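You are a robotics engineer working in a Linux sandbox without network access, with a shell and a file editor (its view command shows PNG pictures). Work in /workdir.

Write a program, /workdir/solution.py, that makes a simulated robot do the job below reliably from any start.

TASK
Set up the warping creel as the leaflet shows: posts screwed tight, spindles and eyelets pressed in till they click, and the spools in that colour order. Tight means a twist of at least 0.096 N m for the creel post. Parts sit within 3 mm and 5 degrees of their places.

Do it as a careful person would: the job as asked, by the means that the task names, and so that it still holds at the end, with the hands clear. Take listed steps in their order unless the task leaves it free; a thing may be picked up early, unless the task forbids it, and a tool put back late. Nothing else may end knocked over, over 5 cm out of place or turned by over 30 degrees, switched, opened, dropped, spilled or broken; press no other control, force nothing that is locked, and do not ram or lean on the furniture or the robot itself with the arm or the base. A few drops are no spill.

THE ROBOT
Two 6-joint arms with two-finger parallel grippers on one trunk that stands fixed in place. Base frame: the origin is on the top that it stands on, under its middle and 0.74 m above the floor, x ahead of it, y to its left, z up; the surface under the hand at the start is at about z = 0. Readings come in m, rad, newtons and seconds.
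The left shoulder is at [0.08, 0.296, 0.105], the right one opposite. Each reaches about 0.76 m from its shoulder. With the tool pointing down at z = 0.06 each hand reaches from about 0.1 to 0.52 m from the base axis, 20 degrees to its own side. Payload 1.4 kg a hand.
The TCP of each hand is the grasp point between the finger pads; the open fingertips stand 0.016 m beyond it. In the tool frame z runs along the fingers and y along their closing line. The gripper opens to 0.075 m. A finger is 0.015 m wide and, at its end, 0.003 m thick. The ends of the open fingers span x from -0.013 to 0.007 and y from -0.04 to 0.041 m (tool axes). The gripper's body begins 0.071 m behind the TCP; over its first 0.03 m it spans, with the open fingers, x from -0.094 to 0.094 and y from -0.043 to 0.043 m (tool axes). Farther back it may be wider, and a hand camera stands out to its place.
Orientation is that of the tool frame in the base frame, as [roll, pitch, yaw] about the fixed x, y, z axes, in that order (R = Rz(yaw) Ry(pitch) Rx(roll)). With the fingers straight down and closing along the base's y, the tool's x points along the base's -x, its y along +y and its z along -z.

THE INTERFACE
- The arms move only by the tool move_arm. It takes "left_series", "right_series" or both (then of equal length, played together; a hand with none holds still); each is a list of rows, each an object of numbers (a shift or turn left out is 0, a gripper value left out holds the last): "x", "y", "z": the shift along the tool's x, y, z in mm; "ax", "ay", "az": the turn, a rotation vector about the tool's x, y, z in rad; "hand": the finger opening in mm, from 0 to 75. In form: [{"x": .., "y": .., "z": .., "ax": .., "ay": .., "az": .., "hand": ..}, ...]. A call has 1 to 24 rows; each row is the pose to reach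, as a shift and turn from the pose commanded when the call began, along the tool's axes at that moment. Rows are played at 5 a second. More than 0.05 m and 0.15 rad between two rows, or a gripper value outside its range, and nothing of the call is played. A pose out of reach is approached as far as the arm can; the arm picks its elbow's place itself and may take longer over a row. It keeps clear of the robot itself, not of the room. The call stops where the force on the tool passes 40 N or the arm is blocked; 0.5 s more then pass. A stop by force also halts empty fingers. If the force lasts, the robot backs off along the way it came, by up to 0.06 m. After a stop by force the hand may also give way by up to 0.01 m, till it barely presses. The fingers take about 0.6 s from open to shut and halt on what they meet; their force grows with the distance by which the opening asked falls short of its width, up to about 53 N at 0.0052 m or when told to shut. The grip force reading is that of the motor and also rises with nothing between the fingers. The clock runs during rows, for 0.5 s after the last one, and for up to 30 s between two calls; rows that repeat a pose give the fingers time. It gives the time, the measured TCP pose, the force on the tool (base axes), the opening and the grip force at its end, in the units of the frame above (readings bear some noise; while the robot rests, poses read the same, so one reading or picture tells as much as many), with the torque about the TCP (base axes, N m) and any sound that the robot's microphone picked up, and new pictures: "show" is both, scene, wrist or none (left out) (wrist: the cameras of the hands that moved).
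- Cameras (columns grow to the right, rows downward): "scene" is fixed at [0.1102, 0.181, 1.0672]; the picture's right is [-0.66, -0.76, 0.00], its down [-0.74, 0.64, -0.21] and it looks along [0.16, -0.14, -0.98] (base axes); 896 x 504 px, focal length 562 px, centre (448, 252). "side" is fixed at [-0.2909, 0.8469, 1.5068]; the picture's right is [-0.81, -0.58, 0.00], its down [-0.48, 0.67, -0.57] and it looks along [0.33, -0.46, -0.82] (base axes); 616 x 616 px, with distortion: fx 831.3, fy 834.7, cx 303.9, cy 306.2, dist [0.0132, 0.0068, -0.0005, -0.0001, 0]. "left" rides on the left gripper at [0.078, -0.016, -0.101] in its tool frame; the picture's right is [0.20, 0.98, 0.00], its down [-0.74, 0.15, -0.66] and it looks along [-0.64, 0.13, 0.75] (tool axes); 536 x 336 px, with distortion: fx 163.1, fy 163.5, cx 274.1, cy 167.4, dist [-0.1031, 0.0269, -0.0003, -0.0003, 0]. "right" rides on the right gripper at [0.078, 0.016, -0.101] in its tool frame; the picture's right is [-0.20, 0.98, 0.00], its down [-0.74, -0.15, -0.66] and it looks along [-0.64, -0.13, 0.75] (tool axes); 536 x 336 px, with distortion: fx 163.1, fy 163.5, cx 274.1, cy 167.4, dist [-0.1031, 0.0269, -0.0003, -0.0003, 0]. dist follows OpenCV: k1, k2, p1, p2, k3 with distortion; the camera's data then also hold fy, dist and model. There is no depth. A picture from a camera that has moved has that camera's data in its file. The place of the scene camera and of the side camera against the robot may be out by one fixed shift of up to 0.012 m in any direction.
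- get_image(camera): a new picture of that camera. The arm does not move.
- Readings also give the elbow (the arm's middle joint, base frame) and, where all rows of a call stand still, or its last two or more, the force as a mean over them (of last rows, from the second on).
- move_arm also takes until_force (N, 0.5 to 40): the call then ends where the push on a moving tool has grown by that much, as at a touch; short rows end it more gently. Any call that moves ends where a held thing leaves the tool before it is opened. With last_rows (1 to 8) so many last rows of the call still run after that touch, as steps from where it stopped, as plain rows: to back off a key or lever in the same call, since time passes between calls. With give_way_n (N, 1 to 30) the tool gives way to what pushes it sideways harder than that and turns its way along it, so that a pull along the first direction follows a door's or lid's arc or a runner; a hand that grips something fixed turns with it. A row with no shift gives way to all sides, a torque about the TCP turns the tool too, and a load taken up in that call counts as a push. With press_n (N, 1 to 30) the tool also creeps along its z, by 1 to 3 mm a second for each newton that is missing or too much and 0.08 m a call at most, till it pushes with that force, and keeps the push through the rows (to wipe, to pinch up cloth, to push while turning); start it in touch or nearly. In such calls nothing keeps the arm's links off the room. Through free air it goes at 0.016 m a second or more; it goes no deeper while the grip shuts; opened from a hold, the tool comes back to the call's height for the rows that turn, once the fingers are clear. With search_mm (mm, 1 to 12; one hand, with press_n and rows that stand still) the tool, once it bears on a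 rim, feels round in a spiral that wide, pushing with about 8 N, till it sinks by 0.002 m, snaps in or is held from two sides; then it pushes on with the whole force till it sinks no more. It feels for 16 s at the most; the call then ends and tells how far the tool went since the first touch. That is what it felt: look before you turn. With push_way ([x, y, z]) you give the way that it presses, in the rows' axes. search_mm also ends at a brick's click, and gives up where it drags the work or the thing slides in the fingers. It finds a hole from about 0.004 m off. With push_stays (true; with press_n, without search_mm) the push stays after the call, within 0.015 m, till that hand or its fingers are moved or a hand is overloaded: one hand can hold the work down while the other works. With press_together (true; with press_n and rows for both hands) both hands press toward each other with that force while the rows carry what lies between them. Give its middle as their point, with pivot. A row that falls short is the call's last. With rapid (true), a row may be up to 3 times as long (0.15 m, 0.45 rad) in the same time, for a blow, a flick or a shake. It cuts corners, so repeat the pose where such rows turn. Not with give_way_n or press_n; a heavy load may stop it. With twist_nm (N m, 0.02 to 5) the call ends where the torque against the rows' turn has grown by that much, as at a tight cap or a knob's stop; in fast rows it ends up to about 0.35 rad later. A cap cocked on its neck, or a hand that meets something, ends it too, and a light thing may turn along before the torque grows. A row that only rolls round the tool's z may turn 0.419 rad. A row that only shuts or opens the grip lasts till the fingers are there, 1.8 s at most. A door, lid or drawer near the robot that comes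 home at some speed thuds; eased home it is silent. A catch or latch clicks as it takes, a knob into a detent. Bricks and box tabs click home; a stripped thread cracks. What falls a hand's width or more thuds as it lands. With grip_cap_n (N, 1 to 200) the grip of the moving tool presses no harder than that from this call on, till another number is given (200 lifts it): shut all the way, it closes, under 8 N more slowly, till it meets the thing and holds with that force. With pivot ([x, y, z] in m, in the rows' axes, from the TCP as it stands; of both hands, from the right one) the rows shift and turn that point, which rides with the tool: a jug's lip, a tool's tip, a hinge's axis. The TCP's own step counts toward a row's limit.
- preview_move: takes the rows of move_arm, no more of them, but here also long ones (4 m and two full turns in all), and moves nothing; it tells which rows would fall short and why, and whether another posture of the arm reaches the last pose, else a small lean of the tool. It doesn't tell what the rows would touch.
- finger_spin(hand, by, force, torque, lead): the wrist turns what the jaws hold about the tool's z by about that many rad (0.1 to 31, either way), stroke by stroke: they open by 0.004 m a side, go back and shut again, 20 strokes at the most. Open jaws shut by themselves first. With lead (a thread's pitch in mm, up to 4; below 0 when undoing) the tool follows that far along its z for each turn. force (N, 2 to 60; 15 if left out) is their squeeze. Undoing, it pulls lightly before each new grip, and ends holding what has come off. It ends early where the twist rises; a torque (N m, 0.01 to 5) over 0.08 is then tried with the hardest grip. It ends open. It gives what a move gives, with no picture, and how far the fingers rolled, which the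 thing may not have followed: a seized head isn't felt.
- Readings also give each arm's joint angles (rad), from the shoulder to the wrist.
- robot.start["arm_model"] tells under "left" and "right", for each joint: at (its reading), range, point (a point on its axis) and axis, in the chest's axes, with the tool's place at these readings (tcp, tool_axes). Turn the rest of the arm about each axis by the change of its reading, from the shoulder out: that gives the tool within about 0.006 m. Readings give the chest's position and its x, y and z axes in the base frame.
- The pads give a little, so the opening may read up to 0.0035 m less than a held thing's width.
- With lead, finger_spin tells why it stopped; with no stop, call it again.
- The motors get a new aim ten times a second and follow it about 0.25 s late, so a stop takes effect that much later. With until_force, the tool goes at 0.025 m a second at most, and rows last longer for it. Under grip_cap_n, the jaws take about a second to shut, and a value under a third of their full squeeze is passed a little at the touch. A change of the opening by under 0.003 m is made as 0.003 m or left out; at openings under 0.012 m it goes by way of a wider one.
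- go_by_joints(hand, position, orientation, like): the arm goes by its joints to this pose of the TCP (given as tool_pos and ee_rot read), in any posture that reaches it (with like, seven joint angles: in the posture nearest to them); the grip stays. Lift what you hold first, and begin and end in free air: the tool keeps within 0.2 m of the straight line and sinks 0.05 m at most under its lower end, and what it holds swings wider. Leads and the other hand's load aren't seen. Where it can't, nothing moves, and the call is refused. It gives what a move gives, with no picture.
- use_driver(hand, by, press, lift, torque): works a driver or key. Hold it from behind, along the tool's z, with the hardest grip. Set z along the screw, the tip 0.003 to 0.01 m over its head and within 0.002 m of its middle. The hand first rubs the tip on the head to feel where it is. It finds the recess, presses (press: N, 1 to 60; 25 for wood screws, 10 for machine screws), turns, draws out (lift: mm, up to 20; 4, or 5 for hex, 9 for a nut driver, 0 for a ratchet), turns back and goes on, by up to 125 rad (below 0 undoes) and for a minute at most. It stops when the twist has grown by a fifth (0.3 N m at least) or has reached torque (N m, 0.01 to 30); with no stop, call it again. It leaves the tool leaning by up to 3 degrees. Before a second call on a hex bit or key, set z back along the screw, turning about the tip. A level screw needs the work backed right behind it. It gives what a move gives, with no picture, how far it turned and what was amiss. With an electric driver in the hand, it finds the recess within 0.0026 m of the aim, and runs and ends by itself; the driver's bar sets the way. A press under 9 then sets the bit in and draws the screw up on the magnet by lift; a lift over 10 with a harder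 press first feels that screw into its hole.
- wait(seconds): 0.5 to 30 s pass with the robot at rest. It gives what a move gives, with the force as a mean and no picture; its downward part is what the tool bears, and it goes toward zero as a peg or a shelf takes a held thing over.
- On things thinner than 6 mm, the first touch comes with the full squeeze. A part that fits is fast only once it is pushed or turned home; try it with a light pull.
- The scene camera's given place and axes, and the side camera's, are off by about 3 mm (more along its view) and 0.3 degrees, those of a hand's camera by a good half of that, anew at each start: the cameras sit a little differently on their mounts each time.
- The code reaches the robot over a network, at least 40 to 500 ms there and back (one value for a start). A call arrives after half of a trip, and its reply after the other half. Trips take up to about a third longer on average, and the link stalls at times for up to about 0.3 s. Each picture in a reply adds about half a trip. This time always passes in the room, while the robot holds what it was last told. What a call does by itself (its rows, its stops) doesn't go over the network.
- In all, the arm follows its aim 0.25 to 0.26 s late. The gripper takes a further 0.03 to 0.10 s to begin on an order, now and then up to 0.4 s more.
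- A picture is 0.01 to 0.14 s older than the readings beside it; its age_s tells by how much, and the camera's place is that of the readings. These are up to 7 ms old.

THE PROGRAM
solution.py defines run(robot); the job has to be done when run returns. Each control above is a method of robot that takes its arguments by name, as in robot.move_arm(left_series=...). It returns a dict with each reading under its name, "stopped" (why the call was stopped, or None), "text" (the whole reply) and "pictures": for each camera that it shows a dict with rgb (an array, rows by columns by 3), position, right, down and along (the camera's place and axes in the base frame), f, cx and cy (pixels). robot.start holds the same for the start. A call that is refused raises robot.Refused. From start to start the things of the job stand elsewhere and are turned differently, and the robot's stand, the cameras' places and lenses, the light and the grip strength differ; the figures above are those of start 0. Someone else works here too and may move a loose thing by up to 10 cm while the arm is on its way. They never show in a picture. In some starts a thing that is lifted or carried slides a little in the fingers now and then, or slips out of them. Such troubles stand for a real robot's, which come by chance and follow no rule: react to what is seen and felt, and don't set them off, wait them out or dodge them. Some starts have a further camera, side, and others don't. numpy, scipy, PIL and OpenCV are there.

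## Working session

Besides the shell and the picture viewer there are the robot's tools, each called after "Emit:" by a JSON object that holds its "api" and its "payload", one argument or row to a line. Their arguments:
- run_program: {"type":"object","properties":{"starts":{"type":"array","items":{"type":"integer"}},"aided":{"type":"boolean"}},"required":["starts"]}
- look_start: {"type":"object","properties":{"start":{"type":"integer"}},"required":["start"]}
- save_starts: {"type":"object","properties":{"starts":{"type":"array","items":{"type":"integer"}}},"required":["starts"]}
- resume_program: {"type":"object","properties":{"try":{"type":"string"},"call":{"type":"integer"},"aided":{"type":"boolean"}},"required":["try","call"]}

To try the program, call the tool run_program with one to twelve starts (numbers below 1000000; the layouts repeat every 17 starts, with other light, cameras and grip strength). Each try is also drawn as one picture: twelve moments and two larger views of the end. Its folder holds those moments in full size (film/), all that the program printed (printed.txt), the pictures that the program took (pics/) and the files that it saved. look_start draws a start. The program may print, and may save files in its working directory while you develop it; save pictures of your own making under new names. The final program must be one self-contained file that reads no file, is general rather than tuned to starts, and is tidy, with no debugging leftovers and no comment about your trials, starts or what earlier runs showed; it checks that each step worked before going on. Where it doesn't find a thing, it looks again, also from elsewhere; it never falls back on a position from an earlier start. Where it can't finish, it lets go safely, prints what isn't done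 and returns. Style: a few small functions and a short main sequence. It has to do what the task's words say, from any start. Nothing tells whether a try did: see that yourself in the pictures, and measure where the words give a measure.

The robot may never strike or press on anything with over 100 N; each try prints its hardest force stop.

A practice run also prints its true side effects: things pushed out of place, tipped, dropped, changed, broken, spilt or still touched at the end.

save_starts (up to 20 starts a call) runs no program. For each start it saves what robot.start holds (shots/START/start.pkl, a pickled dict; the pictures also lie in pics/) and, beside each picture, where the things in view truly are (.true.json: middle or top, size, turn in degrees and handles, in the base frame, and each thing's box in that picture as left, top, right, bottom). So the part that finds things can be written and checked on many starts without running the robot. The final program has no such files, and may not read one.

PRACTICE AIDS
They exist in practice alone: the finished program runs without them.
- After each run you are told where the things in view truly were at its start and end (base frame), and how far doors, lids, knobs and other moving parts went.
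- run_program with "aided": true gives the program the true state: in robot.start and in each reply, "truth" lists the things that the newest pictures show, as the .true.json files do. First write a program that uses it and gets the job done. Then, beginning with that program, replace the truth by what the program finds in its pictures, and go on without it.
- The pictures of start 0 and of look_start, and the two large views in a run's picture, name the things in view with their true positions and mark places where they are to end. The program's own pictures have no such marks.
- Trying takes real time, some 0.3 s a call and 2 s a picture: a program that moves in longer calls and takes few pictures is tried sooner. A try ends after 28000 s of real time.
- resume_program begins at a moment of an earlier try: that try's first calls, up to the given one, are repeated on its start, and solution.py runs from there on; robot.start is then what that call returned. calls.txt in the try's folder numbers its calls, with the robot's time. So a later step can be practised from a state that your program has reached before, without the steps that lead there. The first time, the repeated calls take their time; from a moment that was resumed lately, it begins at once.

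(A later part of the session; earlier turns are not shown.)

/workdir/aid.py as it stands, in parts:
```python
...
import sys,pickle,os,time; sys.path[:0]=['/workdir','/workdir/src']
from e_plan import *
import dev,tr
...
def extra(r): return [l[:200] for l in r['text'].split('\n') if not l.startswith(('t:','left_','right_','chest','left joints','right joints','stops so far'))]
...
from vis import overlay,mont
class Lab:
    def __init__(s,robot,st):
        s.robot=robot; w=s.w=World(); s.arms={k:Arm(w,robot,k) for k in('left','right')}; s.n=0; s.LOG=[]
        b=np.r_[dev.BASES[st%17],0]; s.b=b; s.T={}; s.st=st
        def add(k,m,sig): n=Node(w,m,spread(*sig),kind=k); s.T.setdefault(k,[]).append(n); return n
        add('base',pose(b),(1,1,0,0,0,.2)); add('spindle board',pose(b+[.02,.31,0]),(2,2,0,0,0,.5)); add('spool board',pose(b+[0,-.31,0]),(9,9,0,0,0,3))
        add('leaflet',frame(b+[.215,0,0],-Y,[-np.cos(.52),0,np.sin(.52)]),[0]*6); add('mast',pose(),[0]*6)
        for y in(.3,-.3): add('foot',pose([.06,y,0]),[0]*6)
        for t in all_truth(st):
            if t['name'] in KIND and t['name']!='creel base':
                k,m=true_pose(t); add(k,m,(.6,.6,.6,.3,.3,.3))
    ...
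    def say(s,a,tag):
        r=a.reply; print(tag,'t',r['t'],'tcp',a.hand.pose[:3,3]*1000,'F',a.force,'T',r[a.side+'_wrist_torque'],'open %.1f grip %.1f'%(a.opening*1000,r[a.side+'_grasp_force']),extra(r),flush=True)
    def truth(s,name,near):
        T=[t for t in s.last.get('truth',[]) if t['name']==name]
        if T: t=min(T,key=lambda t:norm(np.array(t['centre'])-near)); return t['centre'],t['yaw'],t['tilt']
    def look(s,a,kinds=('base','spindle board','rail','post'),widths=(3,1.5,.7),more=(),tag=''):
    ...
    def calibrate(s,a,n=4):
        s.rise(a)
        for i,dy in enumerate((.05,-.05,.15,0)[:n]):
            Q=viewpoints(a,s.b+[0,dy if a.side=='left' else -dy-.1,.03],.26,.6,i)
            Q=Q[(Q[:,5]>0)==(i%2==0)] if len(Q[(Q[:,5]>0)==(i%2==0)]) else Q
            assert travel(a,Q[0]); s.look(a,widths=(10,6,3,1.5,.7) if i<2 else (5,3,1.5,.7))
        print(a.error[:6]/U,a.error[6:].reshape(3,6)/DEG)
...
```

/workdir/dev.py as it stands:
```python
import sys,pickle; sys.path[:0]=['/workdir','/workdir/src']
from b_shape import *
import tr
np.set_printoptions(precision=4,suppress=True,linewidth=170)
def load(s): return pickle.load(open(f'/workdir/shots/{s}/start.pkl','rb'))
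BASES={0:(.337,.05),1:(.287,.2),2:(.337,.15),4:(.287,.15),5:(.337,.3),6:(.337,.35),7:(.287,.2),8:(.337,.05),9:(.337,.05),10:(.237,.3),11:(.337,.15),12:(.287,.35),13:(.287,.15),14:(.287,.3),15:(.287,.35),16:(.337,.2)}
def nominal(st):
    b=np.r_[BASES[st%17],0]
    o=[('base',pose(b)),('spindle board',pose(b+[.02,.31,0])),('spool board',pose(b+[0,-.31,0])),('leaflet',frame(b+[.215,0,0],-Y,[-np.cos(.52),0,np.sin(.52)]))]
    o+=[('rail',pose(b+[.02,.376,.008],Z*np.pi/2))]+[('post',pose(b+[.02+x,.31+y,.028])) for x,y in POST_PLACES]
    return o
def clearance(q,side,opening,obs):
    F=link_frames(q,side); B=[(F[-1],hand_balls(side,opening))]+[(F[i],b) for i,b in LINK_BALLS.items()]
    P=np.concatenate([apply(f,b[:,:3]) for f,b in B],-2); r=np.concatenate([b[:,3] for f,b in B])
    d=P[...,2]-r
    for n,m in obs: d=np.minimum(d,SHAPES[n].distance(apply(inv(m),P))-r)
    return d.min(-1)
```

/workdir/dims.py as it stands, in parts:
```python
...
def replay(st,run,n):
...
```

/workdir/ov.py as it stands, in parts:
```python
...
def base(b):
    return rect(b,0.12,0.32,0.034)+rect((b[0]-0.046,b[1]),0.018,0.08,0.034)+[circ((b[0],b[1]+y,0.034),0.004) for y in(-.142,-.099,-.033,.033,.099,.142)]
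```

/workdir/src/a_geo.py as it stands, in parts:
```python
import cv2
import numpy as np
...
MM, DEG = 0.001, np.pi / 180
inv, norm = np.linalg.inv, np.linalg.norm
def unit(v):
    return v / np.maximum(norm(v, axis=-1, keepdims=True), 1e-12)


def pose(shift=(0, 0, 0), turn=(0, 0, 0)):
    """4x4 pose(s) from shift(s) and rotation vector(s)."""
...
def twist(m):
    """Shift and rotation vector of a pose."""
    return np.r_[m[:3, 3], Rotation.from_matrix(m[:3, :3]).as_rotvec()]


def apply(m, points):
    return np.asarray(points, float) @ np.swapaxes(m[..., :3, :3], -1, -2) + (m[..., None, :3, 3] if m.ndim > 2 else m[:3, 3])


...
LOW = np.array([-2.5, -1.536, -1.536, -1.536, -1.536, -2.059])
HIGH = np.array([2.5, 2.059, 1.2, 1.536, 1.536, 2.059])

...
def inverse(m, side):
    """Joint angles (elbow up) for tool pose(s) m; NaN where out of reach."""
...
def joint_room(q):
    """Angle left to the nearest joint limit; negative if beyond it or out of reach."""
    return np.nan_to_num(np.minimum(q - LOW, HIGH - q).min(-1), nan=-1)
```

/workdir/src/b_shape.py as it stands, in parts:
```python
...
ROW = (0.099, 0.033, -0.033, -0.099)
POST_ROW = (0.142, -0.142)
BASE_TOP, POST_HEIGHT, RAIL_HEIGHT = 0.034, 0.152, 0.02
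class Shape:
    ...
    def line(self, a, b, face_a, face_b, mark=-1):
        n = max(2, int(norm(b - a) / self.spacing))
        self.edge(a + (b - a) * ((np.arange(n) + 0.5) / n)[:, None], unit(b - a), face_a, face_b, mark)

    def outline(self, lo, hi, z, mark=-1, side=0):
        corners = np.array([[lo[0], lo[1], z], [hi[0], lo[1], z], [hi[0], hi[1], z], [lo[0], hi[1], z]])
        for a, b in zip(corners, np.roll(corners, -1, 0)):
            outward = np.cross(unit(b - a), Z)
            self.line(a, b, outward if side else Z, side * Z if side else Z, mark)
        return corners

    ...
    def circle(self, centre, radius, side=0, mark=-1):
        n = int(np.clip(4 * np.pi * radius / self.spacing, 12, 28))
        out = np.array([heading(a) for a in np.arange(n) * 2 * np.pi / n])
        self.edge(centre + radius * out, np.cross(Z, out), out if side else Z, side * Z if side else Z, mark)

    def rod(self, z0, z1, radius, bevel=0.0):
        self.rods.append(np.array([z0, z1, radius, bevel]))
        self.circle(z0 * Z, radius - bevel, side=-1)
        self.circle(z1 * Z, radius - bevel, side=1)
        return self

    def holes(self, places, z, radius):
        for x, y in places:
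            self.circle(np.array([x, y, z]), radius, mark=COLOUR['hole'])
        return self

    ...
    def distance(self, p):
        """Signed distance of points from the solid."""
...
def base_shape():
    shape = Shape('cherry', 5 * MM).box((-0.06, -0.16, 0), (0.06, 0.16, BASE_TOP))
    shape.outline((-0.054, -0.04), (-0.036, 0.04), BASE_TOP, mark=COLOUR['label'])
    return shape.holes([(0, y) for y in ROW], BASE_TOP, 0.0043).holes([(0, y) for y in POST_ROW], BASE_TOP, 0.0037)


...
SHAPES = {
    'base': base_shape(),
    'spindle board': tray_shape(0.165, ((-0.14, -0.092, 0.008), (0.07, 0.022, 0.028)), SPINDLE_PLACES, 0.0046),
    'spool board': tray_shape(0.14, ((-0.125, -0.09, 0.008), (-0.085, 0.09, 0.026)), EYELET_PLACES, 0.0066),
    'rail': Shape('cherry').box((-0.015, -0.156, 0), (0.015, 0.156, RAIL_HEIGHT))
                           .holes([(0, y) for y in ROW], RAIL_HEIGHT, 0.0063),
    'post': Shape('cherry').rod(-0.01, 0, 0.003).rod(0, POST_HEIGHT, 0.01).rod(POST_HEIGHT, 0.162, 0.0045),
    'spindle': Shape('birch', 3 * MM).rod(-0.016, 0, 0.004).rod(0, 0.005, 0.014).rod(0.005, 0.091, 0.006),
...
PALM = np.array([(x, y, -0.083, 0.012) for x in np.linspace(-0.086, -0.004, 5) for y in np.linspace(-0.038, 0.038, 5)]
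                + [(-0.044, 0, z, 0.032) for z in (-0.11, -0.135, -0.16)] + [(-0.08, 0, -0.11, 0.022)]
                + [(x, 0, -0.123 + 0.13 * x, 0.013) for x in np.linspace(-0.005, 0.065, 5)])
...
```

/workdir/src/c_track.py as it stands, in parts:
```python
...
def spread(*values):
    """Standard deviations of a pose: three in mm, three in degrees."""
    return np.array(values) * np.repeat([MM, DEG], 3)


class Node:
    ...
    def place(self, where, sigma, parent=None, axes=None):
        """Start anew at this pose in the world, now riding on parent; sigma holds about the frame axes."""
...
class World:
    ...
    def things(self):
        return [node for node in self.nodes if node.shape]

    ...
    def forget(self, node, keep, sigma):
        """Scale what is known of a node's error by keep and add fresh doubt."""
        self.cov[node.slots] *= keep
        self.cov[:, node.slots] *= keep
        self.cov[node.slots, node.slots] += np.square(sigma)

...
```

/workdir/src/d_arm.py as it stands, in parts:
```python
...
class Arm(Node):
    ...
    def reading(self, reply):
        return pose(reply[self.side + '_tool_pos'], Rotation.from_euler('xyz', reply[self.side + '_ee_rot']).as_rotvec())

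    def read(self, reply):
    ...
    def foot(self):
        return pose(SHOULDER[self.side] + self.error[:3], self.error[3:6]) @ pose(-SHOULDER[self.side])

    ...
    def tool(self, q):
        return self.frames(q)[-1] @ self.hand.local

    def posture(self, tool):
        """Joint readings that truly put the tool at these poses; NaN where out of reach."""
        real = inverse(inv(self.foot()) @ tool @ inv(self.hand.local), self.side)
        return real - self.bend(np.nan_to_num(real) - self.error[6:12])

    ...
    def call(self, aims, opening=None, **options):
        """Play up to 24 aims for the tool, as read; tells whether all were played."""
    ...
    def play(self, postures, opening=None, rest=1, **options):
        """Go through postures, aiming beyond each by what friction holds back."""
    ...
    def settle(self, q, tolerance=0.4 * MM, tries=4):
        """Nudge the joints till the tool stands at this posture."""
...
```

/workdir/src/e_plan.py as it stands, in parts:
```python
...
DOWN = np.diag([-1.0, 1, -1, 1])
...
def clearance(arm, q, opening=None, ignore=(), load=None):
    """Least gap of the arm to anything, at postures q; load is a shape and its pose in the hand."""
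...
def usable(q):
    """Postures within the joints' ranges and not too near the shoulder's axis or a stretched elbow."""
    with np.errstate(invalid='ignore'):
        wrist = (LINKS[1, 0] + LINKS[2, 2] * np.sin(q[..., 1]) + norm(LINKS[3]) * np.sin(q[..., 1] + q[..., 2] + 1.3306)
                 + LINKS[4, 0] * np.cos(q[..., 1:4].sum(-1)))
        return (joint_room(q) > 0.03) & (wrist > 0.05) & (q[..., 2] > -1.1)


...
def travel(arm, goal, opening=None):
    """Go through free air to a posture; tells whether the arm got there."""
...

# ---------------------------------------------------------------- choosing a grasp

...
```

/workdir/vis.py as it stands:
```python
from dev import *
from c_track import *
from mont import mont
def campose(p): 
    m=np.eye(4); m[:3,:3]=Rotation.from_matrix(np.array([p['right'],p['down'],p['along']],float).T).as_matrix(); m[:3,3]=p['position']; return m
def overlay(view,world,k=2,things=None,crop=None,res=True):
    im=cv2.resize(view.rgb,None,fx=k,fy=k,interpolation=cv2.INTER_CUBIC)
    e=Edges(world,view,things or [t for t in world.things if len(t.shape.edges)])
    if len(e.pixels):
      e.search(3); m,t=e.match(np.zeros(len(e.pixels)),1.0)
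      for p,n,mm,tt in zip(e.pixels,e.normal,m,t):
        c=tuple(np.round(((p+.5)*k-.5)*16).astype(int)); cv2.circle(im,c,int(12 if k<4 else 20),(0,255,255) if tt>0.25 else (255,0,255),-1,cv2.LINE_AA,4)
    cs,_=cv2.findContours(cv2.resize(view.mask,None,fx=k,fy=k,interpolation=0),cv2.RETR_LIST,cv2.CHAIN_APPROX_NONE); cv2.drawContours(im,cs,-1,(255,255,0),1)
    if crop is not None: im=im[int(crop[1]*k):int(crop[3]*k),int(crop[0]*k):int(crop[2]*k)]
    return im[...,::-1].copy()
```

```bash
cd /workdir; python3 - <<'E'
s=open('src/b_shape.py').read()
s=s.replace("shape.outline((-0.054, -0.04), (-0.036, 0.04), BASE_TOP, mark","shape.outline((-0.0548, -0.04), (-0.0366, 0.04), BASE_TOP + 0.0008, mark")
s=s.replace("return shape.holes([(0, y) for y in ROW], BASE_TOP, 0.0043).holes([(0, y) for y in POST_ROW], BASE_TOP, 0.0037)",
"return shape.holes([(0, y) for y in ROW], BASE_TOP, 0.004).holes([(0, y) for y in POST_ROW], BASE_TOP, 0.0034)")
s=s.replace("self.circle(np.array([x, y, z]), radius, mark","self.circle(np.array([x, y, z - 0.3 * MM]), radius, mark")
s=s.replace("SPINDLE_PLACES, 0.0046","SPINDLE_PLACES, 0.0043").replace("EYELET_PLACES, 0.0066","EYELET_PLACES, 0.0065").replace("RAIL_HEIGHT, 0.0063","RAIL_HEIGHT, 0.0059")
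s=s.replace("rod(0, POST_HEIGHT, 0.01)","rod(0, POST_HEIGHT, 0.0099)")
open('src/b_shape.py','w').write(s)
s=open('src/e_plan.py').read()
s=s[:s.index('# ---------------------------------------------------------------- choosing a grasp')].rstrip()+'\n'
open('src/e_plan.py','w').write(s)
E
cat > src/f_grasp.py <<'E'
from e_plan import *

# ---------------------------------------------------------------- choosing a grasp

PAD = -3 * MM
Grip = namedtuple('Grip', 'heights reaches width spare force rise')
# Heights at which to hold a kind of thing, how far beyond the TCP it may lie, its width, the spare opening,
# the squeeze, and how far it has to rise to come clear of its seat.
GRIPS = {'post': Grip((0.12, 0.135, 0.1, 0.08), (0.006, 0.0105), 0.02, 0.022, 35, 0.016),
         'spindle': Grip((0.035, 0.02, 0.05, 0.07), (0.008, 0.0115), 0.012, 0.016, 35, 0.022),
         'eyelet': Grip((0.0065,), (0.007, 0.009, 0.011), 0.019, 0.012, 25, 0.02),
         'rail': Grip((0.011,), (0.008,), 0.03, 0.014, 45, 0.018),
         **dict.fromkeys(('blue', 'white', 'red', 'yellow'), Grip((0.05, 0.06, 0.035), (0.006,), 0.046, 0.014, 25, 0.102))}
Grasp = namedtuple('Grasp', 'merit arm pick put')


def about_z(angles):
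    return pose((0, 0, 0), Z * np.asarray(angles)[..., None])


def grasp_pose(height, lean, reach):
    """The tool in the frame of a thing that it holds."""
    return pose(Z * height, Y * lean) @ DOWN @ pose((-PAD, 0, -reach))


def ease(arm, tools, opening, rise, ignore):
    """How well each of these tool poses, and the way straight up from it, suits the arm; -inf where it won't do."""
    merit = np.full(tools.shape[:-2], -np.inf)
    good = (np.abs(tools[..., 2, 1]) < 0.4) & (tools[..., 2, 2] < 0.1)
    good[good] = joint_room(inverse(inv(arm.foot()) @ tools[good], arm.side)) > -0.1
    if not good.any():
        return merit
    q = arm.posture(pose(Z * np.array([0, 3 * MM, rise / 2, rise])[:, None, None]) @ tools[good])
    fine = usable(q).all(0)
    gaps = np.zeros(q.shape[:2])
    for k in range(4):
        if fine.any():
            gaps[k, fine] = clearance(arm, q[k, fine], opening, ignore)
            fine &= gaps[k] > 0.5 * MM
    gap = gaps[1:].min(0)
    value = (np.minimum(gap, 5 * MM) / MM + np.minimum(gap, 15 * MM) / (10 * MM) + 12 * np.minimum(joint_room(q).min(0), 0.12)
             - 3 * np.abs(tools[good][:, 2, 1]) - tools[good][:, 2, 2])
    merit[good] = np.where(fine, value, -np.inf)
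    return merit


def best_grasp(arm, thing, goal):
    """The grasp with which this arm best takes a thing to its goal, or None."""
    grip, turns = GRIPS[thing.kind], about_z(np.arange(0, 360, 10) * DEG)
    choices = [(grasp_pose(height, lean * DEG, reach), 0.3 * i + 150 * reach) for i, height in enumerate(grip.heights)
               for reach in grip.reaches for lean in range(-130, 131, 5)]
    holds, cost = (np.array(column) for column in zip(*choices))
    clear = thing.shape.distance(apply(holds, PALM[:, :3])).min(1) > 0.016
    holds, cost = holds[clear], cost[clear]
    picks = ease(arm, thing.pose @ turns @ holds[:, None], grip.width + grip.spare, min(grip.rise, 0.025), [thing])
    best = None
    for batch in np.array_split(np.argsort(cost - picks.max(1)), len(holds) // 24 + 1):
        batch = batch[np.isfinite(picks[batch].max(1))]
        if len(batch) == 0 or best and best.merit > picks[batch[0]].max() - cost[batch[0]] + 8.5:
            break
        puts = ease(arm, goal @ turns @ holds[batch, None], grip.width + 0.7 * grip.spare, grip.rise, [thing])
        merit = picks[batch].max(1) + puts.max(1) - cost[batch]
        k = merit.argmax()
        if np.isfinite(merit[k]) and (best is None or merit[k] > best.merit):
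            best = Grasp(merit[k], arm, turns[picks[batch[k]].argmax()] @ holds[batch[k]], turns[puts[k].argmax()] @ holds[batch[k]])
    return best


def stand_off(arm, tool, opening, distance=0.035):
    """The pose near this one from which the open hand has the clearest straight way to it."""
    ways = unit(np.array([Z, -tool[:3, 2], Z - tool[:3, 2], tool[:3, 0], tool[:3, 0] + Z, -tool[:3, 0] + Z, -tool[:3, 0]]))
    poses = pose(ways[:, None] * np.linspace(0.25, 1, 4)[:, None] * distance) @ tool
    q = arm.posture(poses)
    gaps = np.where(usable(q), clearance(arm, np.nan_to_num(q).reshape(-1, 6), opening).reshape(-1, 4), -1)
    merit = np.minimum(gaps.min(1), 4 * MM) + 0.1 * np.minimum(gaps[:, -1], 10 * MM) - 0.1 * MM * np.arange(len(ways))
    return poses[merit.argmax(), -1] if merit.max() > -0.5 else tool
E
sed -i 's/^import cv2$/from collections import namedtuple\n\nimport cv2/' src/a_geo.py
sed -i 's/^from e_plan import \*/from f_grasp import */' aid.py
python3 - <<'E'
import sys; sys.path[:0]=['/workdir']
from aid import *
S=pickle.load(open('v/replay.pkl','rb'))
for w,V in S[:2]:
    arms=[n for n in w.nodes if isinstance(n,Arm)]; base=w.things[0]
    for n in w.things:
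        n.shape=SHAPES[n.kind]
    for n in w.things:
        if n.kind not in GRIPS or n.kind=='rail': continue
        goal=base.pose@pose([0,.142 if n.kind=='post' else .033,{'eyelet':.206,'post':.034,'spindle':.034}.get(n.kind,.039)])
        t0=time.time(); g=best_grasp(arms[0],n,goal)
        if g is None: print(n.kind,n.pose[:3,3],None); continue
        A=n.pose@g.pick; B=goal@g.put
        print(n.kind,n.pose[:3,3],'merit %.1f'%g.merit,'tcp in part',g.pick[:3,3]*1000,'tilts',np.arccos([-A[2,2],-B[2,2]])/DEG,'q',arms[0].posture(B),'%.1fs'%(time.time()-t0))
E
```

```text
blue [0.4  0.   0.01] merit 16.9 tcp in part [-3.76 -1.37 55.39] tilts [10. 10.] q [ 0.29  0.02  0.33  1.   -0.01  0.14] 1.6s
white [0.46 0.23 0.  ] merit 16.9 tcp in part [ 3.94 -0.69 55.39] tilts [10. 10.] q [ 0.29  0.02  0.33  1.   -0.01  0.14] 1.7s
red [0.31 0.11 0.01] merit 16.9 tcp in part [ 3.94 -0.69 55.39] tilts [10. 10.] q [ 0.29  0.02  0.33  1.   -0.01  0.14] 1.9s
yellow [0.32 0.01 0.01] merit 16.9 tcp in part [-3.46 -2.   55.39] tilts [10. 10.] q [ 0.29  0.02  0.33  1.   -0.01  0.14] 1.7s
spindle [0.17 0.54 0.01] merit 11.7 tcp in part [ -0.   -10.33  75.87] tilts [20. 75.] q [ 1.02  0.02  1.03  0.39  1.29 -1.63] 0.8s
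spindle [0.44 0.59 0.02] None
spindle [0.4  0.52 0.01] None
spindle [0.16 0.63 0.01] merit 11.6 tcp in part [ 2.03 11.54 68.01] tilts [10.02 85.  ] q [ 0.97 -0.27  1.07  0.1   1.44  0.98] 0.5s
post [0.4  0.59 0.03] merit 16.9 tcp in part [  3.73  -3.13 124.61] tilts [20.48 20.  ] q [ 0.59  0.06  0.04  1.1  -0.17 -0.4 ] 3.0s
post [0.4  0.66 0.03] merit 16.8 tcp in part [  4.94  -1.8  124.17] tilts [25.24 25.  ] q [ 0.57 -0.01  0.13  1.   -0.22 -0.41] 1.8s
eyelet [0.21 0.15 0.02] None
eyelet [ 0.33 -0.04  0.02] merit 14.3 tcp in part [ 0.   11.22  4.47] tilts [ 5. 85.] q [-0.33 -0.76  1.03 -0.08 -1.21 -0.2 ] 0.3s
eyelet [ 0.22 -0.03  0.03] merit 13.7 tcp in part [ 2.25  6.18 15.81] tilts [20. 20.] q [ 0.3  -0.08 -0.08  1.33  0.02  0.15] 0.9s
eyelet [0.25 0.03 0.02] None
blue [ 0.36 -0.2   0.01] merit 15.8 tcp in part [-5.98 -2.18 52.12] tilts [45. 45.] q [-0.79 -0.61  0.91  0.56 -0.52 -0.64] 0.4s
white [ 0.28 -0.13  0.01] merit 16.9 tcp in part [ 2.86  3.41 55.02] tilts [15. 15.] q [-0.52 -0.21  0.53  0.92 -0.12 -0.52] 1.2s
red [ 0.36 -0.08  0.01] merit 16.9 tcp in part [ 3.94 -0.69 55.39] tilts [10. 10.] q [-0.49 -0.14  0.47  0.99 -0.08 -0.49] 1.3s
yellow [ 0.27 -0.2   0.01] merit 16.7 tcp in part [-5.26 -1.91 53.7 ] tilts [30. 30.] q [-0.64 -0.42  0.72  0.74 -0.3  -0.58] 0.7s
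spindle [0.44 0.48 0.02] None
spindle [0.41 0.31 0.01] None
spindle [0.23 0.34 0.01] None
spindle [0.26 0.46 0.03] merit 16.7 tcp in part [ 2.82 -1.03 43.  ] tilts [0. 0.] q [-0.44  0.02  0.41  1.05  0.   -0.45] 4.7s
post [0.35 0.39 0.03] merit 17.0 tcp in part [  1.2   -3.3  125.72] tilts [5.44 5.  ] q [-0.03 -0.16  0.24  1.32 -0.01 -0.04] 4.1s
post [0.35 0.46 0.03] merit 17.0 tcp in part [  3.46   0.61 125.72] tilts [5.36 5.  ] q [-0.03 -0.16  0.24  1.32 -0.01 -0.04] 3.8s
eyelet [ 0.18 -0.04  0.01] None
eyelet [ 0.25 -0.24  0.02] None
eyelet [ 0.21 -0.02  0.01] None
eyelet [ 0.34 -0.25  0.02] None
```

```bash
cd /workdir; cat > t1.py <<'E'
import sys; sys.path[:0]=['/workdir']
from aid import *
import a_geo
a_geo.HIGH[2]=float(sys.argv[1])
S=pickle.load(open('v/replay.pkl','rb'))
leans=np.array([l for l in range(-130,131,10) if abs(l)>=40]); print(leans)
fmt=lambda v:' '.join('%4.1f'%x if np.isfinite(x) else '   .' for x in v)
for w,V in S[:2]:
    arms=[n for n in w.nodes if isinstance(n,Arm)]; base=w.things[0]
    for n in w.things: n.shape=SHAPES[n.kind]
    turns=about_z(np.arange(0,360,10)*DEG)
    for kind,h in(('spindle',.05),('eyelet',.0065)):
        grip=GRIPS[kind]; holds=np.array([grasp_pose(h,l*DEG,.0115) for l in leans])
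        for n in w.things:
            if n.kind==kind:
              for a in arms:
                v=ease(a,n.pose@turns@holds[:,None],grip.width+grip.spare,.02,[n]).max(1)
                if np.isfinite(v).any() or a.side=='left': print(kind,a.side[0],'pick',fmt(v),n.pose[:3,3])
        for y in ROW:
          for a in arms:
            goal=base.pose@pose([0,y,{'eyelet':.206,'spindle':.034}[kind]]); v=ease(a,goal@turns@holds[:,None],grip.width+grip.spare,.02,[]).max(1)
            if np.isfinite(v).any() or a.side=='left': print(kind,a.side[0],'put ',fmt(v),goal[:3,3])
E
python3 t1.py 1.45
```

```text
[-130 -120 -110 -100  -90  -80  -70  -60  -50  -40   40   50   60   70   80   90  100  110  120  130]
spindle l pick  3.6  4.0  4.3  6.1  6.1  6.8    .    .    .    .    .    .    .  5.5  7.3  6.6  6.0  5.6    .    . [0.17 0.54 0.01]
spindle l pick    .  6.8  7.4    .    .    .    .    .    .    .    .    .    .    .    .    .    .    .    .    . [0.44 0.59 0.02]
spindle l pick    .  7.3  7.4  7.6  7.7    .    .    .    .    .    .    .    .    .    .    .    .    .    .    . [0.4  0.52 0.01]
spindle l pick  6.7  6.9  7.1  7.5  7.6  7.5    .    .    .    .    .    .    .    .    .    .    .    .    .    . [0.16 0.63 0.01]
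spindle l put     .    .    .    .    .    .  8.3  8.4  8.6  8.7  8.7  8.6  8.4  7.8    .    .    .    .    .    . [0.34 0.45 0.03]
spindle l put     .    .    .    .    .    .  8.3  8.4  8.6  8.7  8.7  8.6  8.4    .    .    .    .    .    .    . [0.34 0.38 0.03]
spindle l put     .    .    .    .    .    .  8.3  8.4  8.6  8.7  8.7  8.6  8.1    .    .    .    .    .    .    . [0.34 0.32 0.03]
spindle l put     .    .    .    .    .    .  8.3  8.4  8.6  8.7  8.7  8.6  8.4  7.5    .    .    .    .    .    . [0.34 0.25 0.03]
spindle r put     .    .    .    .    .    .  8.0    .    .    .    .    .    .    .    .    .    .    .    .    . [0.34 0.25 0.03]
eyelet l pick  6.6  6.5  6.0  5.0    .    .    .    .    .    .    .    .    .    .    .    .    .  5.9  6.6    . [0.21 0.15 0.02]
eyelet l pick    .    .  6.2  8.1  8.0  7.9  7.4  6.7  5.9    .    .    .  5.5    .    .    .    .    .    .    . [ 0.33 -0.04  0.02]
eyelet l pick    .    .    .    .    .    .    .    .    .    .    .    .    .    .    .    .    .    .    .    . [ 0.22 -0.03  0.03]
eyelet l pick    .    .    .    .    .    .    .    .    .    .    .    .    .    .    .    .    .    .    .    . [0.25 0.03 0.02]
eyelet l put     .    .    .    .  7.9  8.1  8.3  8.4  8.6  8.7  8.7  8.6  8.4  8.3  7.4    .    .    .    .    . [0.34 0.45 0.21]
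eyelet l put     .    .    .    .  7.9  8.1  8.3  8.4  8.6  8.7  8.7  8.6  8.4  8.3  7.5    .    .    .    .    . [0.34 0.38 0.21]
eyelet l put     .    .    .    .  7.9  8.1  8.3  8.4  8.6  8.7  8.7  8.6  8.4  8.3  7.2    .    .    .    .    . [0.34 0.32 0.21]
eyelet l put     .    .    .    .  7.9  8.1  8.3  8.4  8.6  8.7  8.7  8.6  8.4  8.3  7.3    .    .    .    .    . [0.34 0.25 0.21]
spindle l pick    .    .    .    .    .    .    .    .    .    .    .    .    .    .    .    .    .  5.7    .    . [0.44 0.48 0.02]
spindle l pick    .    .    .    .    .    .    .    .    .    .    .    .    .    .    .    .  4.1  4.9    .    . [0.41 0.31 0.01]
spindle l pick    .    .    .    .    .    .    .    .    .    .    .    .    .    .    .    .    .    .    .    . [0.23 0.34 0.01]
spindle l pick    .    .    .    .    .    .  8.2  8.4  8.6  8.7  8.7  8.6  8.1    .    .    .    .    .    .    . [0.26 0.46 0.03]
spindle l put     .    .    .    .    .    .  8.3  8.4  8.6  8.7  8.7  8.6  8.4  7.7    .    .    .    .    .    . [0.29 0.25 0.03]
spindle r put     .    .    .    .    .    .  4.3  5.9  6.9    .    .    .    .    .    .    .    .    .    .    . [0.29 0.25 0.03]
spindle l put     .    .    .    .    .    .  8.3  8.4  8.6  8.7  8.7  8.6  8.4  8.0    .    .    .    .    .    . [0.29 0.18 0.03]
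spindle r put     .    .    .    .    .    .    .    .    .    .    .    .    .    .  4.6    .    .    .    .    . [0.29 0.18 0.03]
spindle l put     .    .    .    .    .    .  8.3  8.4  8.6  8.7  8.7  8.6  8.4  8.3    .    .    .    .    .    . [0.29 0.12 0.03]
spindle r put     .    .    .    .    .    .    .    .    .    .    .    .    .  3.4  4.0    .    .    .    .    . [0.29 0.12 0.03]
spindle l put     .    .    .    .    .    .  8.3  8.4  8.6  8.7  8.7  8.6  8.4  8.3    .    .    .    .    .    . [0.29 0.05 0.03]
eyelet l pick    .    .    .    .    .    .    .    .    .    .    .    .    .    .    .    .    .    .    .    . [ 0.18 -0.04  0.01]
eyelet l pick    .    .    .    .    .    .    .    .    .    .    .    .    .    .    .    .    .    .    .    . [ 0.25 -0.24  0.02]
eyelet l pick    .    .    .    .    .    .    .    .    .    .    .    .    .    .    .    .    .    .    .    . [ 0.21 -0.02  0.01]
eyelet l pick    .    .    .    .    .    .    .    .    .    .    .    .    .    .    .    .    .    .    .    . [ 0.34 -0.25  0.02]
eyelet l put     .    .    .    .  7.9  8.1  8.3  8.4  8.6  8.7  8.7  8.6  8.4  8.3  7.2    .    .    .    .    . [0.29 0.25 0.21]
eyelet l put     .    .    .    .  7.9  8.1  8.3  8.4  8.6  8.7  8.7  8.6  8.4  8.3  5.8    .    .    .    .    . [0.29 0.18 0.21]
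eyelet r put     .    .    .    .  6.1    .    .    .    .    .    .    .    .    .    .    .    .    .    .    . [0.29 0.18 0.21]
eyelet l put     .    .    .    .  7.9  8.1  8.3  8.4  8.6  8.7  8.7  8.6  8.4  8.3  7.2    .    .    .    .    . [0.29 0.12 0.21]
eyelet l put     .    .    .    .  7.9  8.1  8.3  8.4  8.6  8.7  8.7  8.6  8.4  8.3  7.6    .    .    .    .    . [0.29 0.05 0.21]
```

```bash
cd /workdir
python3 - <<'E'
s=open('aid.py').read()
s=s.replace("class Lab:\n    def __init__(s,robot,st):\n        s.robot=robot;","""class Rec:
    def __init__(s,robot): s.real=robot; s.start=robot.start; s.n=0
    def __getstate__(s): return dict(n=s.n,start=None)
    def __getattr__(s,k):
        if k.startswith('__') or k=='real': raise AttributeError(k)
        f=getattr(s.real,k)
        def g(**kw): s.n+=1; return f(**kw)
        return g
def restore(robot,path):
    L=pickle.load(open(path,'rb')); L.robot.real=robot; L.LOG=[]
    for t in L.w.things: t.shape=SHAPES[t.kind]
    return L
class Lab:
    def save(s,name):
        log,s.LOG=s.LOG,[]; pickle.dump(s,open(name+'.pkl','wb')); s.LOG=log; print('SAVED',name,'call',s.robot.n)
    def take(s,thing,g,force=None):
        a=g.arm; grip=GRIPS[thing.kind]; op=grip.width+grip.spare
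        assert travel(a,a.posture(stand_off(a,thing.pose@g.pick,op)),op); s.look(a,more=[thing],tag='pre')
        a.play(a.line(thing.pose@g.pick,8*MM)); a.settle(a.posture(thing.pose@g.pick),.8*MM,2); s.say(a,'at')
        a.call([a.aim]*6,0,grip_cap_n=force or grip.force); s.say(a,'shut')
        thing.place(thing.pose,spread(1,.6,1,.7,2,.7),a.hand,a.hand.pose); a.held=thing
        a.play(a.line(pose(Z*min(grip.rise,.025))@a.hand.pose,5*MM)); s.look(a,more=[thing],tag='held'); print('  in hand',twist(inv(g.pick)@inv(thing.local))/U)
    def release(s,a,parent=None):
        thing=a.held; grip=GRIPS[thing.kind]; op=grip.width+.7*grip.spare
        a.call([a.aim]*3,op); a.held=None; thing.place(thing.pose,spread(1,1,1,1.5,1.5,0),parent); s.look(a,more=[thing],tag='released')
        a.play(a.line(stand_off(a,a.hand.pose,op)))
    def __init__(s,robot,st):
        robot=s.robot=Rec(robot);""")
open('aid.py','w').write(s)
s=open('src/a_geo.py').read()
s=s.replace("HIGH = np.array([2.5, 2.059, 1.2,","HIGH = np.array([2.5, 2.059, 1.45,")
open('src/a_geo.py','w').write(s)
E
cat > solution.py <<'E'
import sys; sys.path[:0]=['/workdir']
from aid import *
def run(robot):
    L=Lab(robot,13); a=L.arms['left']; L.calibrate(a); L.save('cal')
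    post=min(L.T['post'],key=lambda t:t.pose[1,3]); seat=pose([0,.142,.034]); goal=lambda:L.base.pose@seat
    g=best_grasp(a,post,goal()@pose(Z*.003)); L.take(post,g)
    tgt=lambda up:goal()@pose(Z*up)@g.put@inv(g.pick)@inv(post.local)
    def rel(): return twist(inv(goal())@post.pose@g.pick@inv(g.put))/U
    assert travel(a,a.posture(tgt(.02))); L.look(a)
    for up in(.016,.013):
        a.play(a.line(tgt(up))); L.look(a); print('  rel',rel(),L.truth('creel post',goal()[:3,3]))
    a.play(a.line(tgt(0),2*MM),rest=2); L.say(a,'down'); print(rel())
    L.release(a,L.base); print(L.truth('creel post',goal()[:3,3])); L.save('in')
    screw(L,a,post,goal)
def screw(L,a,post,goal):
    ang=np.arange(-180,180,7)*DEG+a.q[0]
    for k,force in enumerate((10,10,10,10,10,10,20,35,60)):
        Q=a.posture(goal()@pose(Z*.16)@about_z(ang)@DOWN@pose((-PAD,0,0))); Q=Q[usable(Q)][::-1]
        if k==0: print(len(Q),Q[0],Q[-1]); assert travel(a,Q[0],.04); L.look(a)
        else: a.play(Q[::-1],.034)
        a.settle(Q[0],1*MM,1); a.call([a.aim]*6,0,grip_cap_n=force); L.say(a,'grip')
        for part in np.array_split(Q[1:],3):
            a.play(part,rest=2); r=a.reply
            print('   lag',(inverse(a.aim,'left')-a.q)/DEG,'F',a.force,'T',r['left_wrist_torque'],r['left_grasp_force'],extra(r),[(t['centre'][2],t['yaw'],t['tilt']) for t in r['truth'] if t['name']=='creel post' and t['centre'][2]>.105])
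        a.call([a.aim]*2,.034); L.look(a); print(L.truth('creel post',goal()[:3,3])); L.save('s%d'%k)
E
```

```text
(no output)
```

Emit:
{"api": "run_program", "payload": {
  "starts": [13],
  "aided": true
}}

```text
start 13: the program crashed; ended at 46 s after 29 calls; force stops 0; side effects: none; picture: runs/007_start13/film.png
truly, at the start (base frame, m): warp spool middle [0.362, -0.205, 0.044], turned -90.0 degrees; warp spool middle [0.279, -0.129, 0.044], turned 2.0 degrees; warp spool middle [0.359, -0.079, 0.044], turned 109.0 degrees; warp spool middle [0.267, -0.205, 0.044], turned -90.0 degrees; guide rail middle [0.307, 0.526, 0.018], turned 0.0 degrees; creel spindle middle [0.415, 0.451, 0.019], turned -50.0 degrees; creel spindle middle [0.373, 0.324, 0.011], turned -108.0 degrees; creel spindle middle [0.268, 0.33, 0.011], turned -104.0 degrees; creel spindle middle [0.262, 0.46, 0.067], turned -90.0 degrees; creel post middle [0.352, 0.39, 0.104], turned -90.0 degrees; creel post middle [0.352, 0.46, 0.104], turned -90.0 degrees; guide eyelet middle [0.184, -0.038, 0.009], turned -132.0 degrees; guide eyelet middle [0.247, -0.241, 0.017], turned 49.0 degrees; guide eyelet middle [0.208, -0.015, 0.009], turned -16.0 degrees; guide eyelet middle [0.339, -0.253, 0.017], turned 88.0 degrees; spindle board middle [0.307, 0.46, 0.014], turned -90.0 degrees
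truly, at the end (base frame, m): warp spool middle [0.362, -0.205, 0.044], turned -90.0 degrees; warp spool middle [0.279, -0.129, 0.044], turned 2.0 degrees; warp spool middle [0.359, -0.079, 0.044], turned 109.0 degrees; warp spool middle [0.267, -0.205, 0.044], turned -90.0 degrees; guide rail middle [0.307, 0.526, 0.018], turned 0.0 degrees; creel spindle middle [0.415, 0.451, 0.019], turned -50.0 degrees; creel spindle middle [0.373, 0.324, 0.011], turned -108.0 degrees; creel spindle middle [0.268, 0.33, 0.011], turned -104.0 degrees; creel spindle middle [0.262, 0.46, 0.067], turned -90.0 degrees; creel post middle [0.374, 0.293, 0.034], turned -104.0 degrees; creel post middle [0.352, 0.46, 0.104], turned -90.0 degrees; guide eyelet middle [0.184, -0.038, 0.009], turned -132.0 degrees; guide eyelet middle [0.247, -0.241, 0.017], turned 49.0 degrees; guide eyelet middle [0.208, -0.015, 0.009], turned -16.0 degrees; guide eyelet middle [0.339, -0.253, 0.017], turned 88.0 degrees; towel middle [0.411, -0.412, 0.02], its own corners [[0.465, -0.498, 0.001], [0.46, -0.4, 0.001], [0.372, -0.345, 0.001], [0.344, -0.416, 0.001]], 17% lying open
  look 1  [ 1.62 -2.99 -0.53  1.18  1.32  0.54] trust 0.59
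  look 2  [-2.04  1.67 -0.59 -0.1  -0.04 -0.03] trust 0.57
  look 3  [-1.67  0.23  1.29  0.41 -0.09 -0.17] trust 0.57
  look 4  [-1.5   0.15 -0.07  0.04 -0.04  0.06] trust 0.51
[20.41 -0.1  -4.19 -0.11 -0.29 -0.09] [[-0.14 -0.01  0.44  4.25  0.04  0.22]
 [ 0.    0.02  0.07  0.99  1.44  1.01]
 [ 0.17  0.04 -0.02  0.04  0.09  0.02]]
SAVED cal call 11
  look 5 pre [ 0.49  0.18  0.34  0.34  0.17 -0.1 ] trust 0.58
at t 29.2 tcp [348.39 391.56 154.34] F [7.6 2.5 3.3] T [-0.05, 0.02, -0.08] open 42.1 grip 0.0 []
shut t 31.9 tcp [348.5  391.83 154.57] F [1.92 0.75 0.52] T [-0.02, 0.02, -0.04] open 18.7 grip 33.0 []
  look 6 held [ 0.22  0.65  0.8  -0.04 -0.02 -0.11] trust 0.61
  in hand [ 0.73 -0.23 -1.1  -0.93  0.62 -0.03]
  look 7  [-0.48 -0.17  0.25  0.   -0.1   0.12] trust 0.58
  look 8  [-0.03  0.03  0.46  0.    0.01 -0.08] trust 0.58
  rel [-0.72 -0.02 13.63  0.03  0.71  0.04] ([0.286, 0.292, 0.125], -60.0, 1)
  look 9  [-0.03  0.08 -0.01  0.02  0.01  0.  ] trust 0.59
  rel [-0.7  -0.12 12.08  0.03  0.67  0.04] ([0.286, 0.292, 0.123], -60.0, 1)
down t 42.9 tcp [279.3  291.43 167.88] F [ 3.18 -0.07  9.24] T [-0.02, 0.13, 0.05] open 18.7 grip 32.5 []
[-1.74 -0.03  7.02 -0.09 -0.46 -0.15]
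  look 10 released [-0.18 -0.11 -0.57 -0.04  0.04 -0.06] trust 0.53
([0.374, 0.293, 0.034], -104.0, 110)
SAVED in call 29
Traceback (most recent call last):
  File "solution.py", line 14, in run
    screw(L,a,post,goal)
    ~~~~~^^^^^^^^^^^^^^^
  File "solution.py", line 19, in screw
    if k==0: print(len(Q),Q[0],Q[-1]); assert travel(a,Q[0],.04); L.look(a)
                          ~^^^
IndexError: index 0 is out of bounds for axis 0 with size 0
```

```bash
cd /workdir; cut -c1-200 $(ls -d runs/* | tail -1)/printed.txt | grep -v '^  look' | head -60
```

```text
[20.41 -0.1  -4.19 -0.11 -0.29 -0.09] [[-0.14 -0.01  0.44  4.25  0.04  0.22]
 [ 0.    0.02  0.07  0.99  1.44  1.01]
 [ 0.17  0.04 -0.02  0.04  0.09  0.02]]
SAVED cal call 11
at t 29.2 tcp [348.39 391.56 154.34] F [7.6 2.5 3.3] T [-0.05, 0.02, -0.08] open 42.1 grip 0.0 []
shut t 31.9 tcp [348.5  391.83 154.57] F [1.92 0.75 0.52] T [-0.02, 0.02, -0.04] open 18.7 grip 33.0 []
  in hand [ 0.73 -0.23 -1.1  -0.93  0.62 -0.03]
  rel [-0.72 -0.02 13.63  0.03  0.71  0.04] ([0.286, 0.292, 0.125], -60.0, 1)
  rel [-0.7  -0.12 12.08  0.03  0.67  0.04] ([0.286, 0.292, 0.123], -60.0, 1)
down t 42.9 tcp [279.3  291.43 167.88] F [ 3.18 -0.07  9.24] T [-0.02, 0.13, 0.05] open 18.7 grip 32.5 []
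[-1.74 -0.03  7.02 -0.09 -0.46 -0.15]
([0.374, 0.293, 0.034], -104.0, 110)
SAVED in call 29
Traceback (most recent call last):
  File "solution.py", line 14, in run
    screw(L,a,post,goal)
    ~~~~~^^^^^^^^^^^^^^^
  File "solution.py", line 19, in screw
    if k==0: print(len(Q),Q[0],Q[-1]); assert travel(a,Q[0],.04); L.look(a)
                          ~^^^
IndexError: index 0 is out of bounds for axis 0 with size 0
```

```bash
cd /workdir; cat >> aid.py <<'E'
def resync(a):
    r=a.reply; m=a.reading(r)
    a.read(a.robot.go_by_joints(hand=a.side,position=m[:3,3].tolist(),orientation=r[a.side+'_ee_rot'],like=r[a.side+'_joint angles'])); a.aim=m
def tru(a,name,near):
    T=[t for t in a.reply.get('truth',[]) if t['name']==name]
    if T: t=min(T,key=lambda t:norm(np.array(t['centre'])-near)); return (np.array(t['centre'])-near)*1000,t['tilt']
def trials(L,a,thing,g,goal,entry,name,h,offs,mode):
    tgt=lambda up,d=(0,0):goal()@pose([d[0]*MM,d[1]*MM,up])@g.put@inv(g.pick)@inv(thing.local)
    def rel(): return (twist(inv(goal())@thing.pose@g.pick@inv(g.put))/U)[:5]
    c=L.b+(inv(L.base.pose)@goal())[:3,3]+Z*h
    for d in offs:
        a.play(a.line(tgt(entry+.007,d))); L.look(a,more=[thing]); a.play(a.line(tgt(entry+.002,d))); a.settle(a.posture(tgt(entry+.002,d)),.4*MM,2)
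        print('OFF',d,'rel',rel(),tru(a,name,c))
        if mode=='search':
            a.call([a.aim]*2,press_n=8,search_mm=5,push_way=(-Z@a.hand.pose[:3,:3]).tolist())
        else:
            a.play(a.line(tgt(entry-.007,d),1.5*MM),rest=2)
        print('   ->',a.reply['t'],'rel',rel(),tru(a,name,c),'F',a.force,extra(a.reply))
        up=entry+.007-rel()[2]*MM+(.008 if mode=='search' else .001)
        a.call([pose(Z*up*k/4)@a.aim for k in(1,2,3,4,4)]); resync(a)
        L.w.forget(thing,1,spread(1,1,1,1,1,0))
E
cat > solution.py <<'E'
import sys; sys.path[:0]=['/workdir']
from aid import *
def run(robot):
    L=restore(robot,'/workdir/runs/007_start13/cal.pkl'); a=L.arms['left']
    post=min(L.T['post'],key=lambda t:t.pose[1,3]); seat=pose([0,.142,.034]); goal=lambda:L.base.pose@seat
    g=best_grasp(a,post,goal()@pose(Z*.003)); L.take(post,g)
    assert travel(a,a.posture(goal()@pose(Z*.02)@g.put)); L.look(a); L.g=g; L.save('hover')
    trials(L,a,post,g,goal,.01,'creel post',.076,[(0,0),(1,0),(0,1),(-1,0),(0,-1),(2,0),(0,2),(-2,0),(0,-2)],'plain')
    trials(L,a,post,g,goal,.01,'creel post',.076,[(0,0),(2,0),(0,2),(-2,0),(0,-2),(2.5,2.5),(-2.5,-2.5)],'search')
E
cat > last.sh <<'E'
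#!/bin/bash
# print the newest run's printed.txt without look lines
cut -c1-${W:-220} $(ls -d /workdir/runs/* | tail -1)/printed.txt | grep -v '^  look'
E
chmod +x last.sh
```

```text
(no output)
```

Emit:
{"api": "resume_program", "payload": {
  "try": "007_start13",
  "call": 11,
  "aided": true
}}

```text
start 13: the program ran to its end; ended at 289 s after 138 calls; force stops 0; side effects: cr post is still touched; picture: runs/008_start13/film.png
truly, at the start (base frame, m): warp spool middle [0.362, -0.205, 0.044], turned -90.0 degrees; warp spool middle [0.279, -0.129, 0.044], turned 2.0 degrees; warp spool middle [0.359, -0.079, 0.044], turned 109.0 degrees; warp spool middle [0.267, -0.205, 0.044], turned -90.0 degrees; guide rail middle [0.307, 0.526, 0.018], turned 0.0 degrees; creel spindle middle [0.415, 0.451, 0.019], turned -50.0 degrees; creel spindle middle [0.373, 0.324, 0.011], turned -108.0 degrees; creel spindle middle [0.268, 0.33, 0.011], turned -104.0 degrees; creel spindle middle [0.262, 0.46, 0.067], turned -90.0 degrees; creel post middle [0.352, 0.39, 0.104], turned -90.0 degrees; creel post middle [0.352, 0.46, 0.104], turned -90.0 degrees; guide eyelet middle [0.184, -0.038, 0.009], turned -132.0 degrees; guide eyelet middle [0.247, -0.241, 0.017], turned 49.0 degrees; guide eyelet middle [0.208, -0.015, 0.009], turned -16.0 degrees; guide eyelet middle [0.339, -0.253, 0.017], turned 88.0 degrees; spindle board middle [0.307, 0.46, 0.014], turned -90.0 degrees
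truly, at the end (base frame, m): warp spool middle [0.362, -0.205, 0.044], turned -90.0 degrees; warp spool middle [0.279, -0.129, 0.044], turned 2.0 degrees; warp spool middle [0.359, -0.079, 0.044], turned 109.0 degrees; warp spool middle [0.267, -0.205, 0.044], turned -90.0 degrees; guide rail middle [0.307, 0.526, 0.018], turned 0.0 degrees; creel spindle middle [0.415, 0.451, 0.019], turned -50.0 degrees; creel spindle middle [0.373, 0.324, 0.011], turned -108.0 degrees; creel spindle middle [0.268, 0.33, 0.011], turned -104.0 degrees; creel spindle middle [0.262, 0.46, 0.067], turned -90.0 degrees; creel post middle [0.262, 0.285, 0.149], turned -65.0 degrees; creel post middle [0.352, 0.46, 0.104], turned -90.0 degrees; guide eyelet middle [0.184, -0.038, 0.009], turned -132.0 degrees; guide eyelet middle [0.247, -0.241, 0.017], turned 49.0 degrees; guide eyelet middle [0.208, -0.015, 0.009], turned -16.0 degrees; guide eyelet middle [0.339, -0.253, 0.017], turned 88.0 degrees; towel middle [0.411, -0.412, 0.02], its own corners [[0.465, -0.498, 0.001], [0.46, -0.4, 0.001], [0.372, -0.345, 0.001], [0.344, -0.416, 0.001]], 17% lying open
   0.08 -0.04  0.03 -0.  ] trust 0.60
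OFF (-2, 0) rel [-2.75 -0.98 11.22 -0.22  0.15] (array([-4., -2., 13.]), 0)
   -> 112.9 rel [-2.79  0.4   6.76  0.06 -0.32] (array([-4.,  0.,  9.]), 1) F [2.94 0.51 7.16] []
  look 16  [-0.1   0.16  0.11  0.01  0.03 -0.03] trust 0.60
OFF (0, -2) rel [-0.53 -2.38 12.05  0.01 -0.05] (array([-2., -4., 14.]), 0)
   -> 123.0 rel [-1.07 -1.96  6.63 -0.   -0.37] (array([-3., -3.,  9.]), 1) F [ 3.13 -0.87  6.3 ] []
  look 17  [-0.01 -0.26 -0.18 -0.02  0.03  0.  ] trust 0.59
OFF (0, 0) rel [ 0.77  1.16 11.61  0.12 -0.28] (array([-1.,  0., 14.]), 1)
   -> 148.5 rel [ 8.52  3.56 -2.37  0.57 -4.1 ] (array([-1.,  0.,  3.]), 0) F [ 0.17  1.02 11.55] ['the left tool went since the first touch: [-0.0004, 0.0, -0.0029]']
  look 18  [-1.19  0.2  -0.16  0.02  0.03 -0.25] trust 0.49
OFF (2, 0) rel [ 1.24 -0.61 11.84 -0.04  0.07] (array([-2., -2., 16.]), 1)
   -> 174.2 rel [ 9.43 -1.2   3.59 -0.28 -5.57] (array([-3., -2.,  9.]), 1) F [ 0.12 -0.08 11.72] ['the left tool went since the first touch: [-0.0044, -0.0009, -0.0009]']
  look 19  [-0.71  0.15  0.11 -0.    0.13 -0.16] trust 0.49
OFF (0, 2) rel [ 0.58  2.36 11.96  0.06 -0.21] (array([-4.,  0., 17.]), 2)
   -> 200.0 rel [ 9.16  0.29  2.6   1.54 -5.27] (array([-5., -2.,  9.]), 4) F [-0.24 -0.33 11.76] ['the left tool went since the first touch: [-0.0009, -0.0042, -0.001]']
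  look 20  [-0.77  0.02  0.12  0.03  0.05 -0.17] trust 0.48
OFF (-2, 0) rel [-2.59 -0.14 12.06 -0.12  0.17] (array([-11.,  -1.,  18.]), 8)
   -> 226.0 rel [18.36  0.15  0.22 -0.73 -7.98] (array([-6., -1.,  8.]), 11) F [ 1.58 -0.3  11.36] ['the left tool went since the first touch: [0.0056, 0.0015, -0.0027]']
  look 21  [-0.67  0.34  0.2   0.02  0.04 -0.18] trust 0.48
OFF (0, -2) rel [-0.07 -2.55 11.37  0.07  0.09] (array([-16.,  -3.,  21.]), 20)
   -> 245.1 rel [-12.96  -3.21 -59.69   0.13   7.35] (array([-31.,  -4., -36.]), 51) F [ 1.63 -0.29  5.95] ['the left tool went since the first touch: [-0.0001, 0.0001, -0.0556]']
  look 22  [-1.02  0.02  0.66 -0.02  0.1  -0.23] trust 0.48
OFF (2.5, 2.5) rel [ 2.01  3.2  11.78  0.14 -0.06] (array([-30.,   1.,  32.]), 43)
   -> 265.5 rel [ -8.81   3.43 -61.6    0.28   2.37] (array([-37.,   1., -38.]), 48) F [ 0.1  -0.45  3.76] []
  look 23  [-0.71  0.27  0.27 -0.01  0.1  -0.09] trust 0.49
OFF (-2.5, -2.5) rel [-2.62 -2.95 11.93  0.01 -0.05] (array([-37.,  -5.,  33.]), 46)
   -> 286.0 rel [ -5.38  -3.69 -58.65   0.07   0.73] (array([-36.,  -6., -36.]), 47) F [0.61 0.26 3.5 ] []
```

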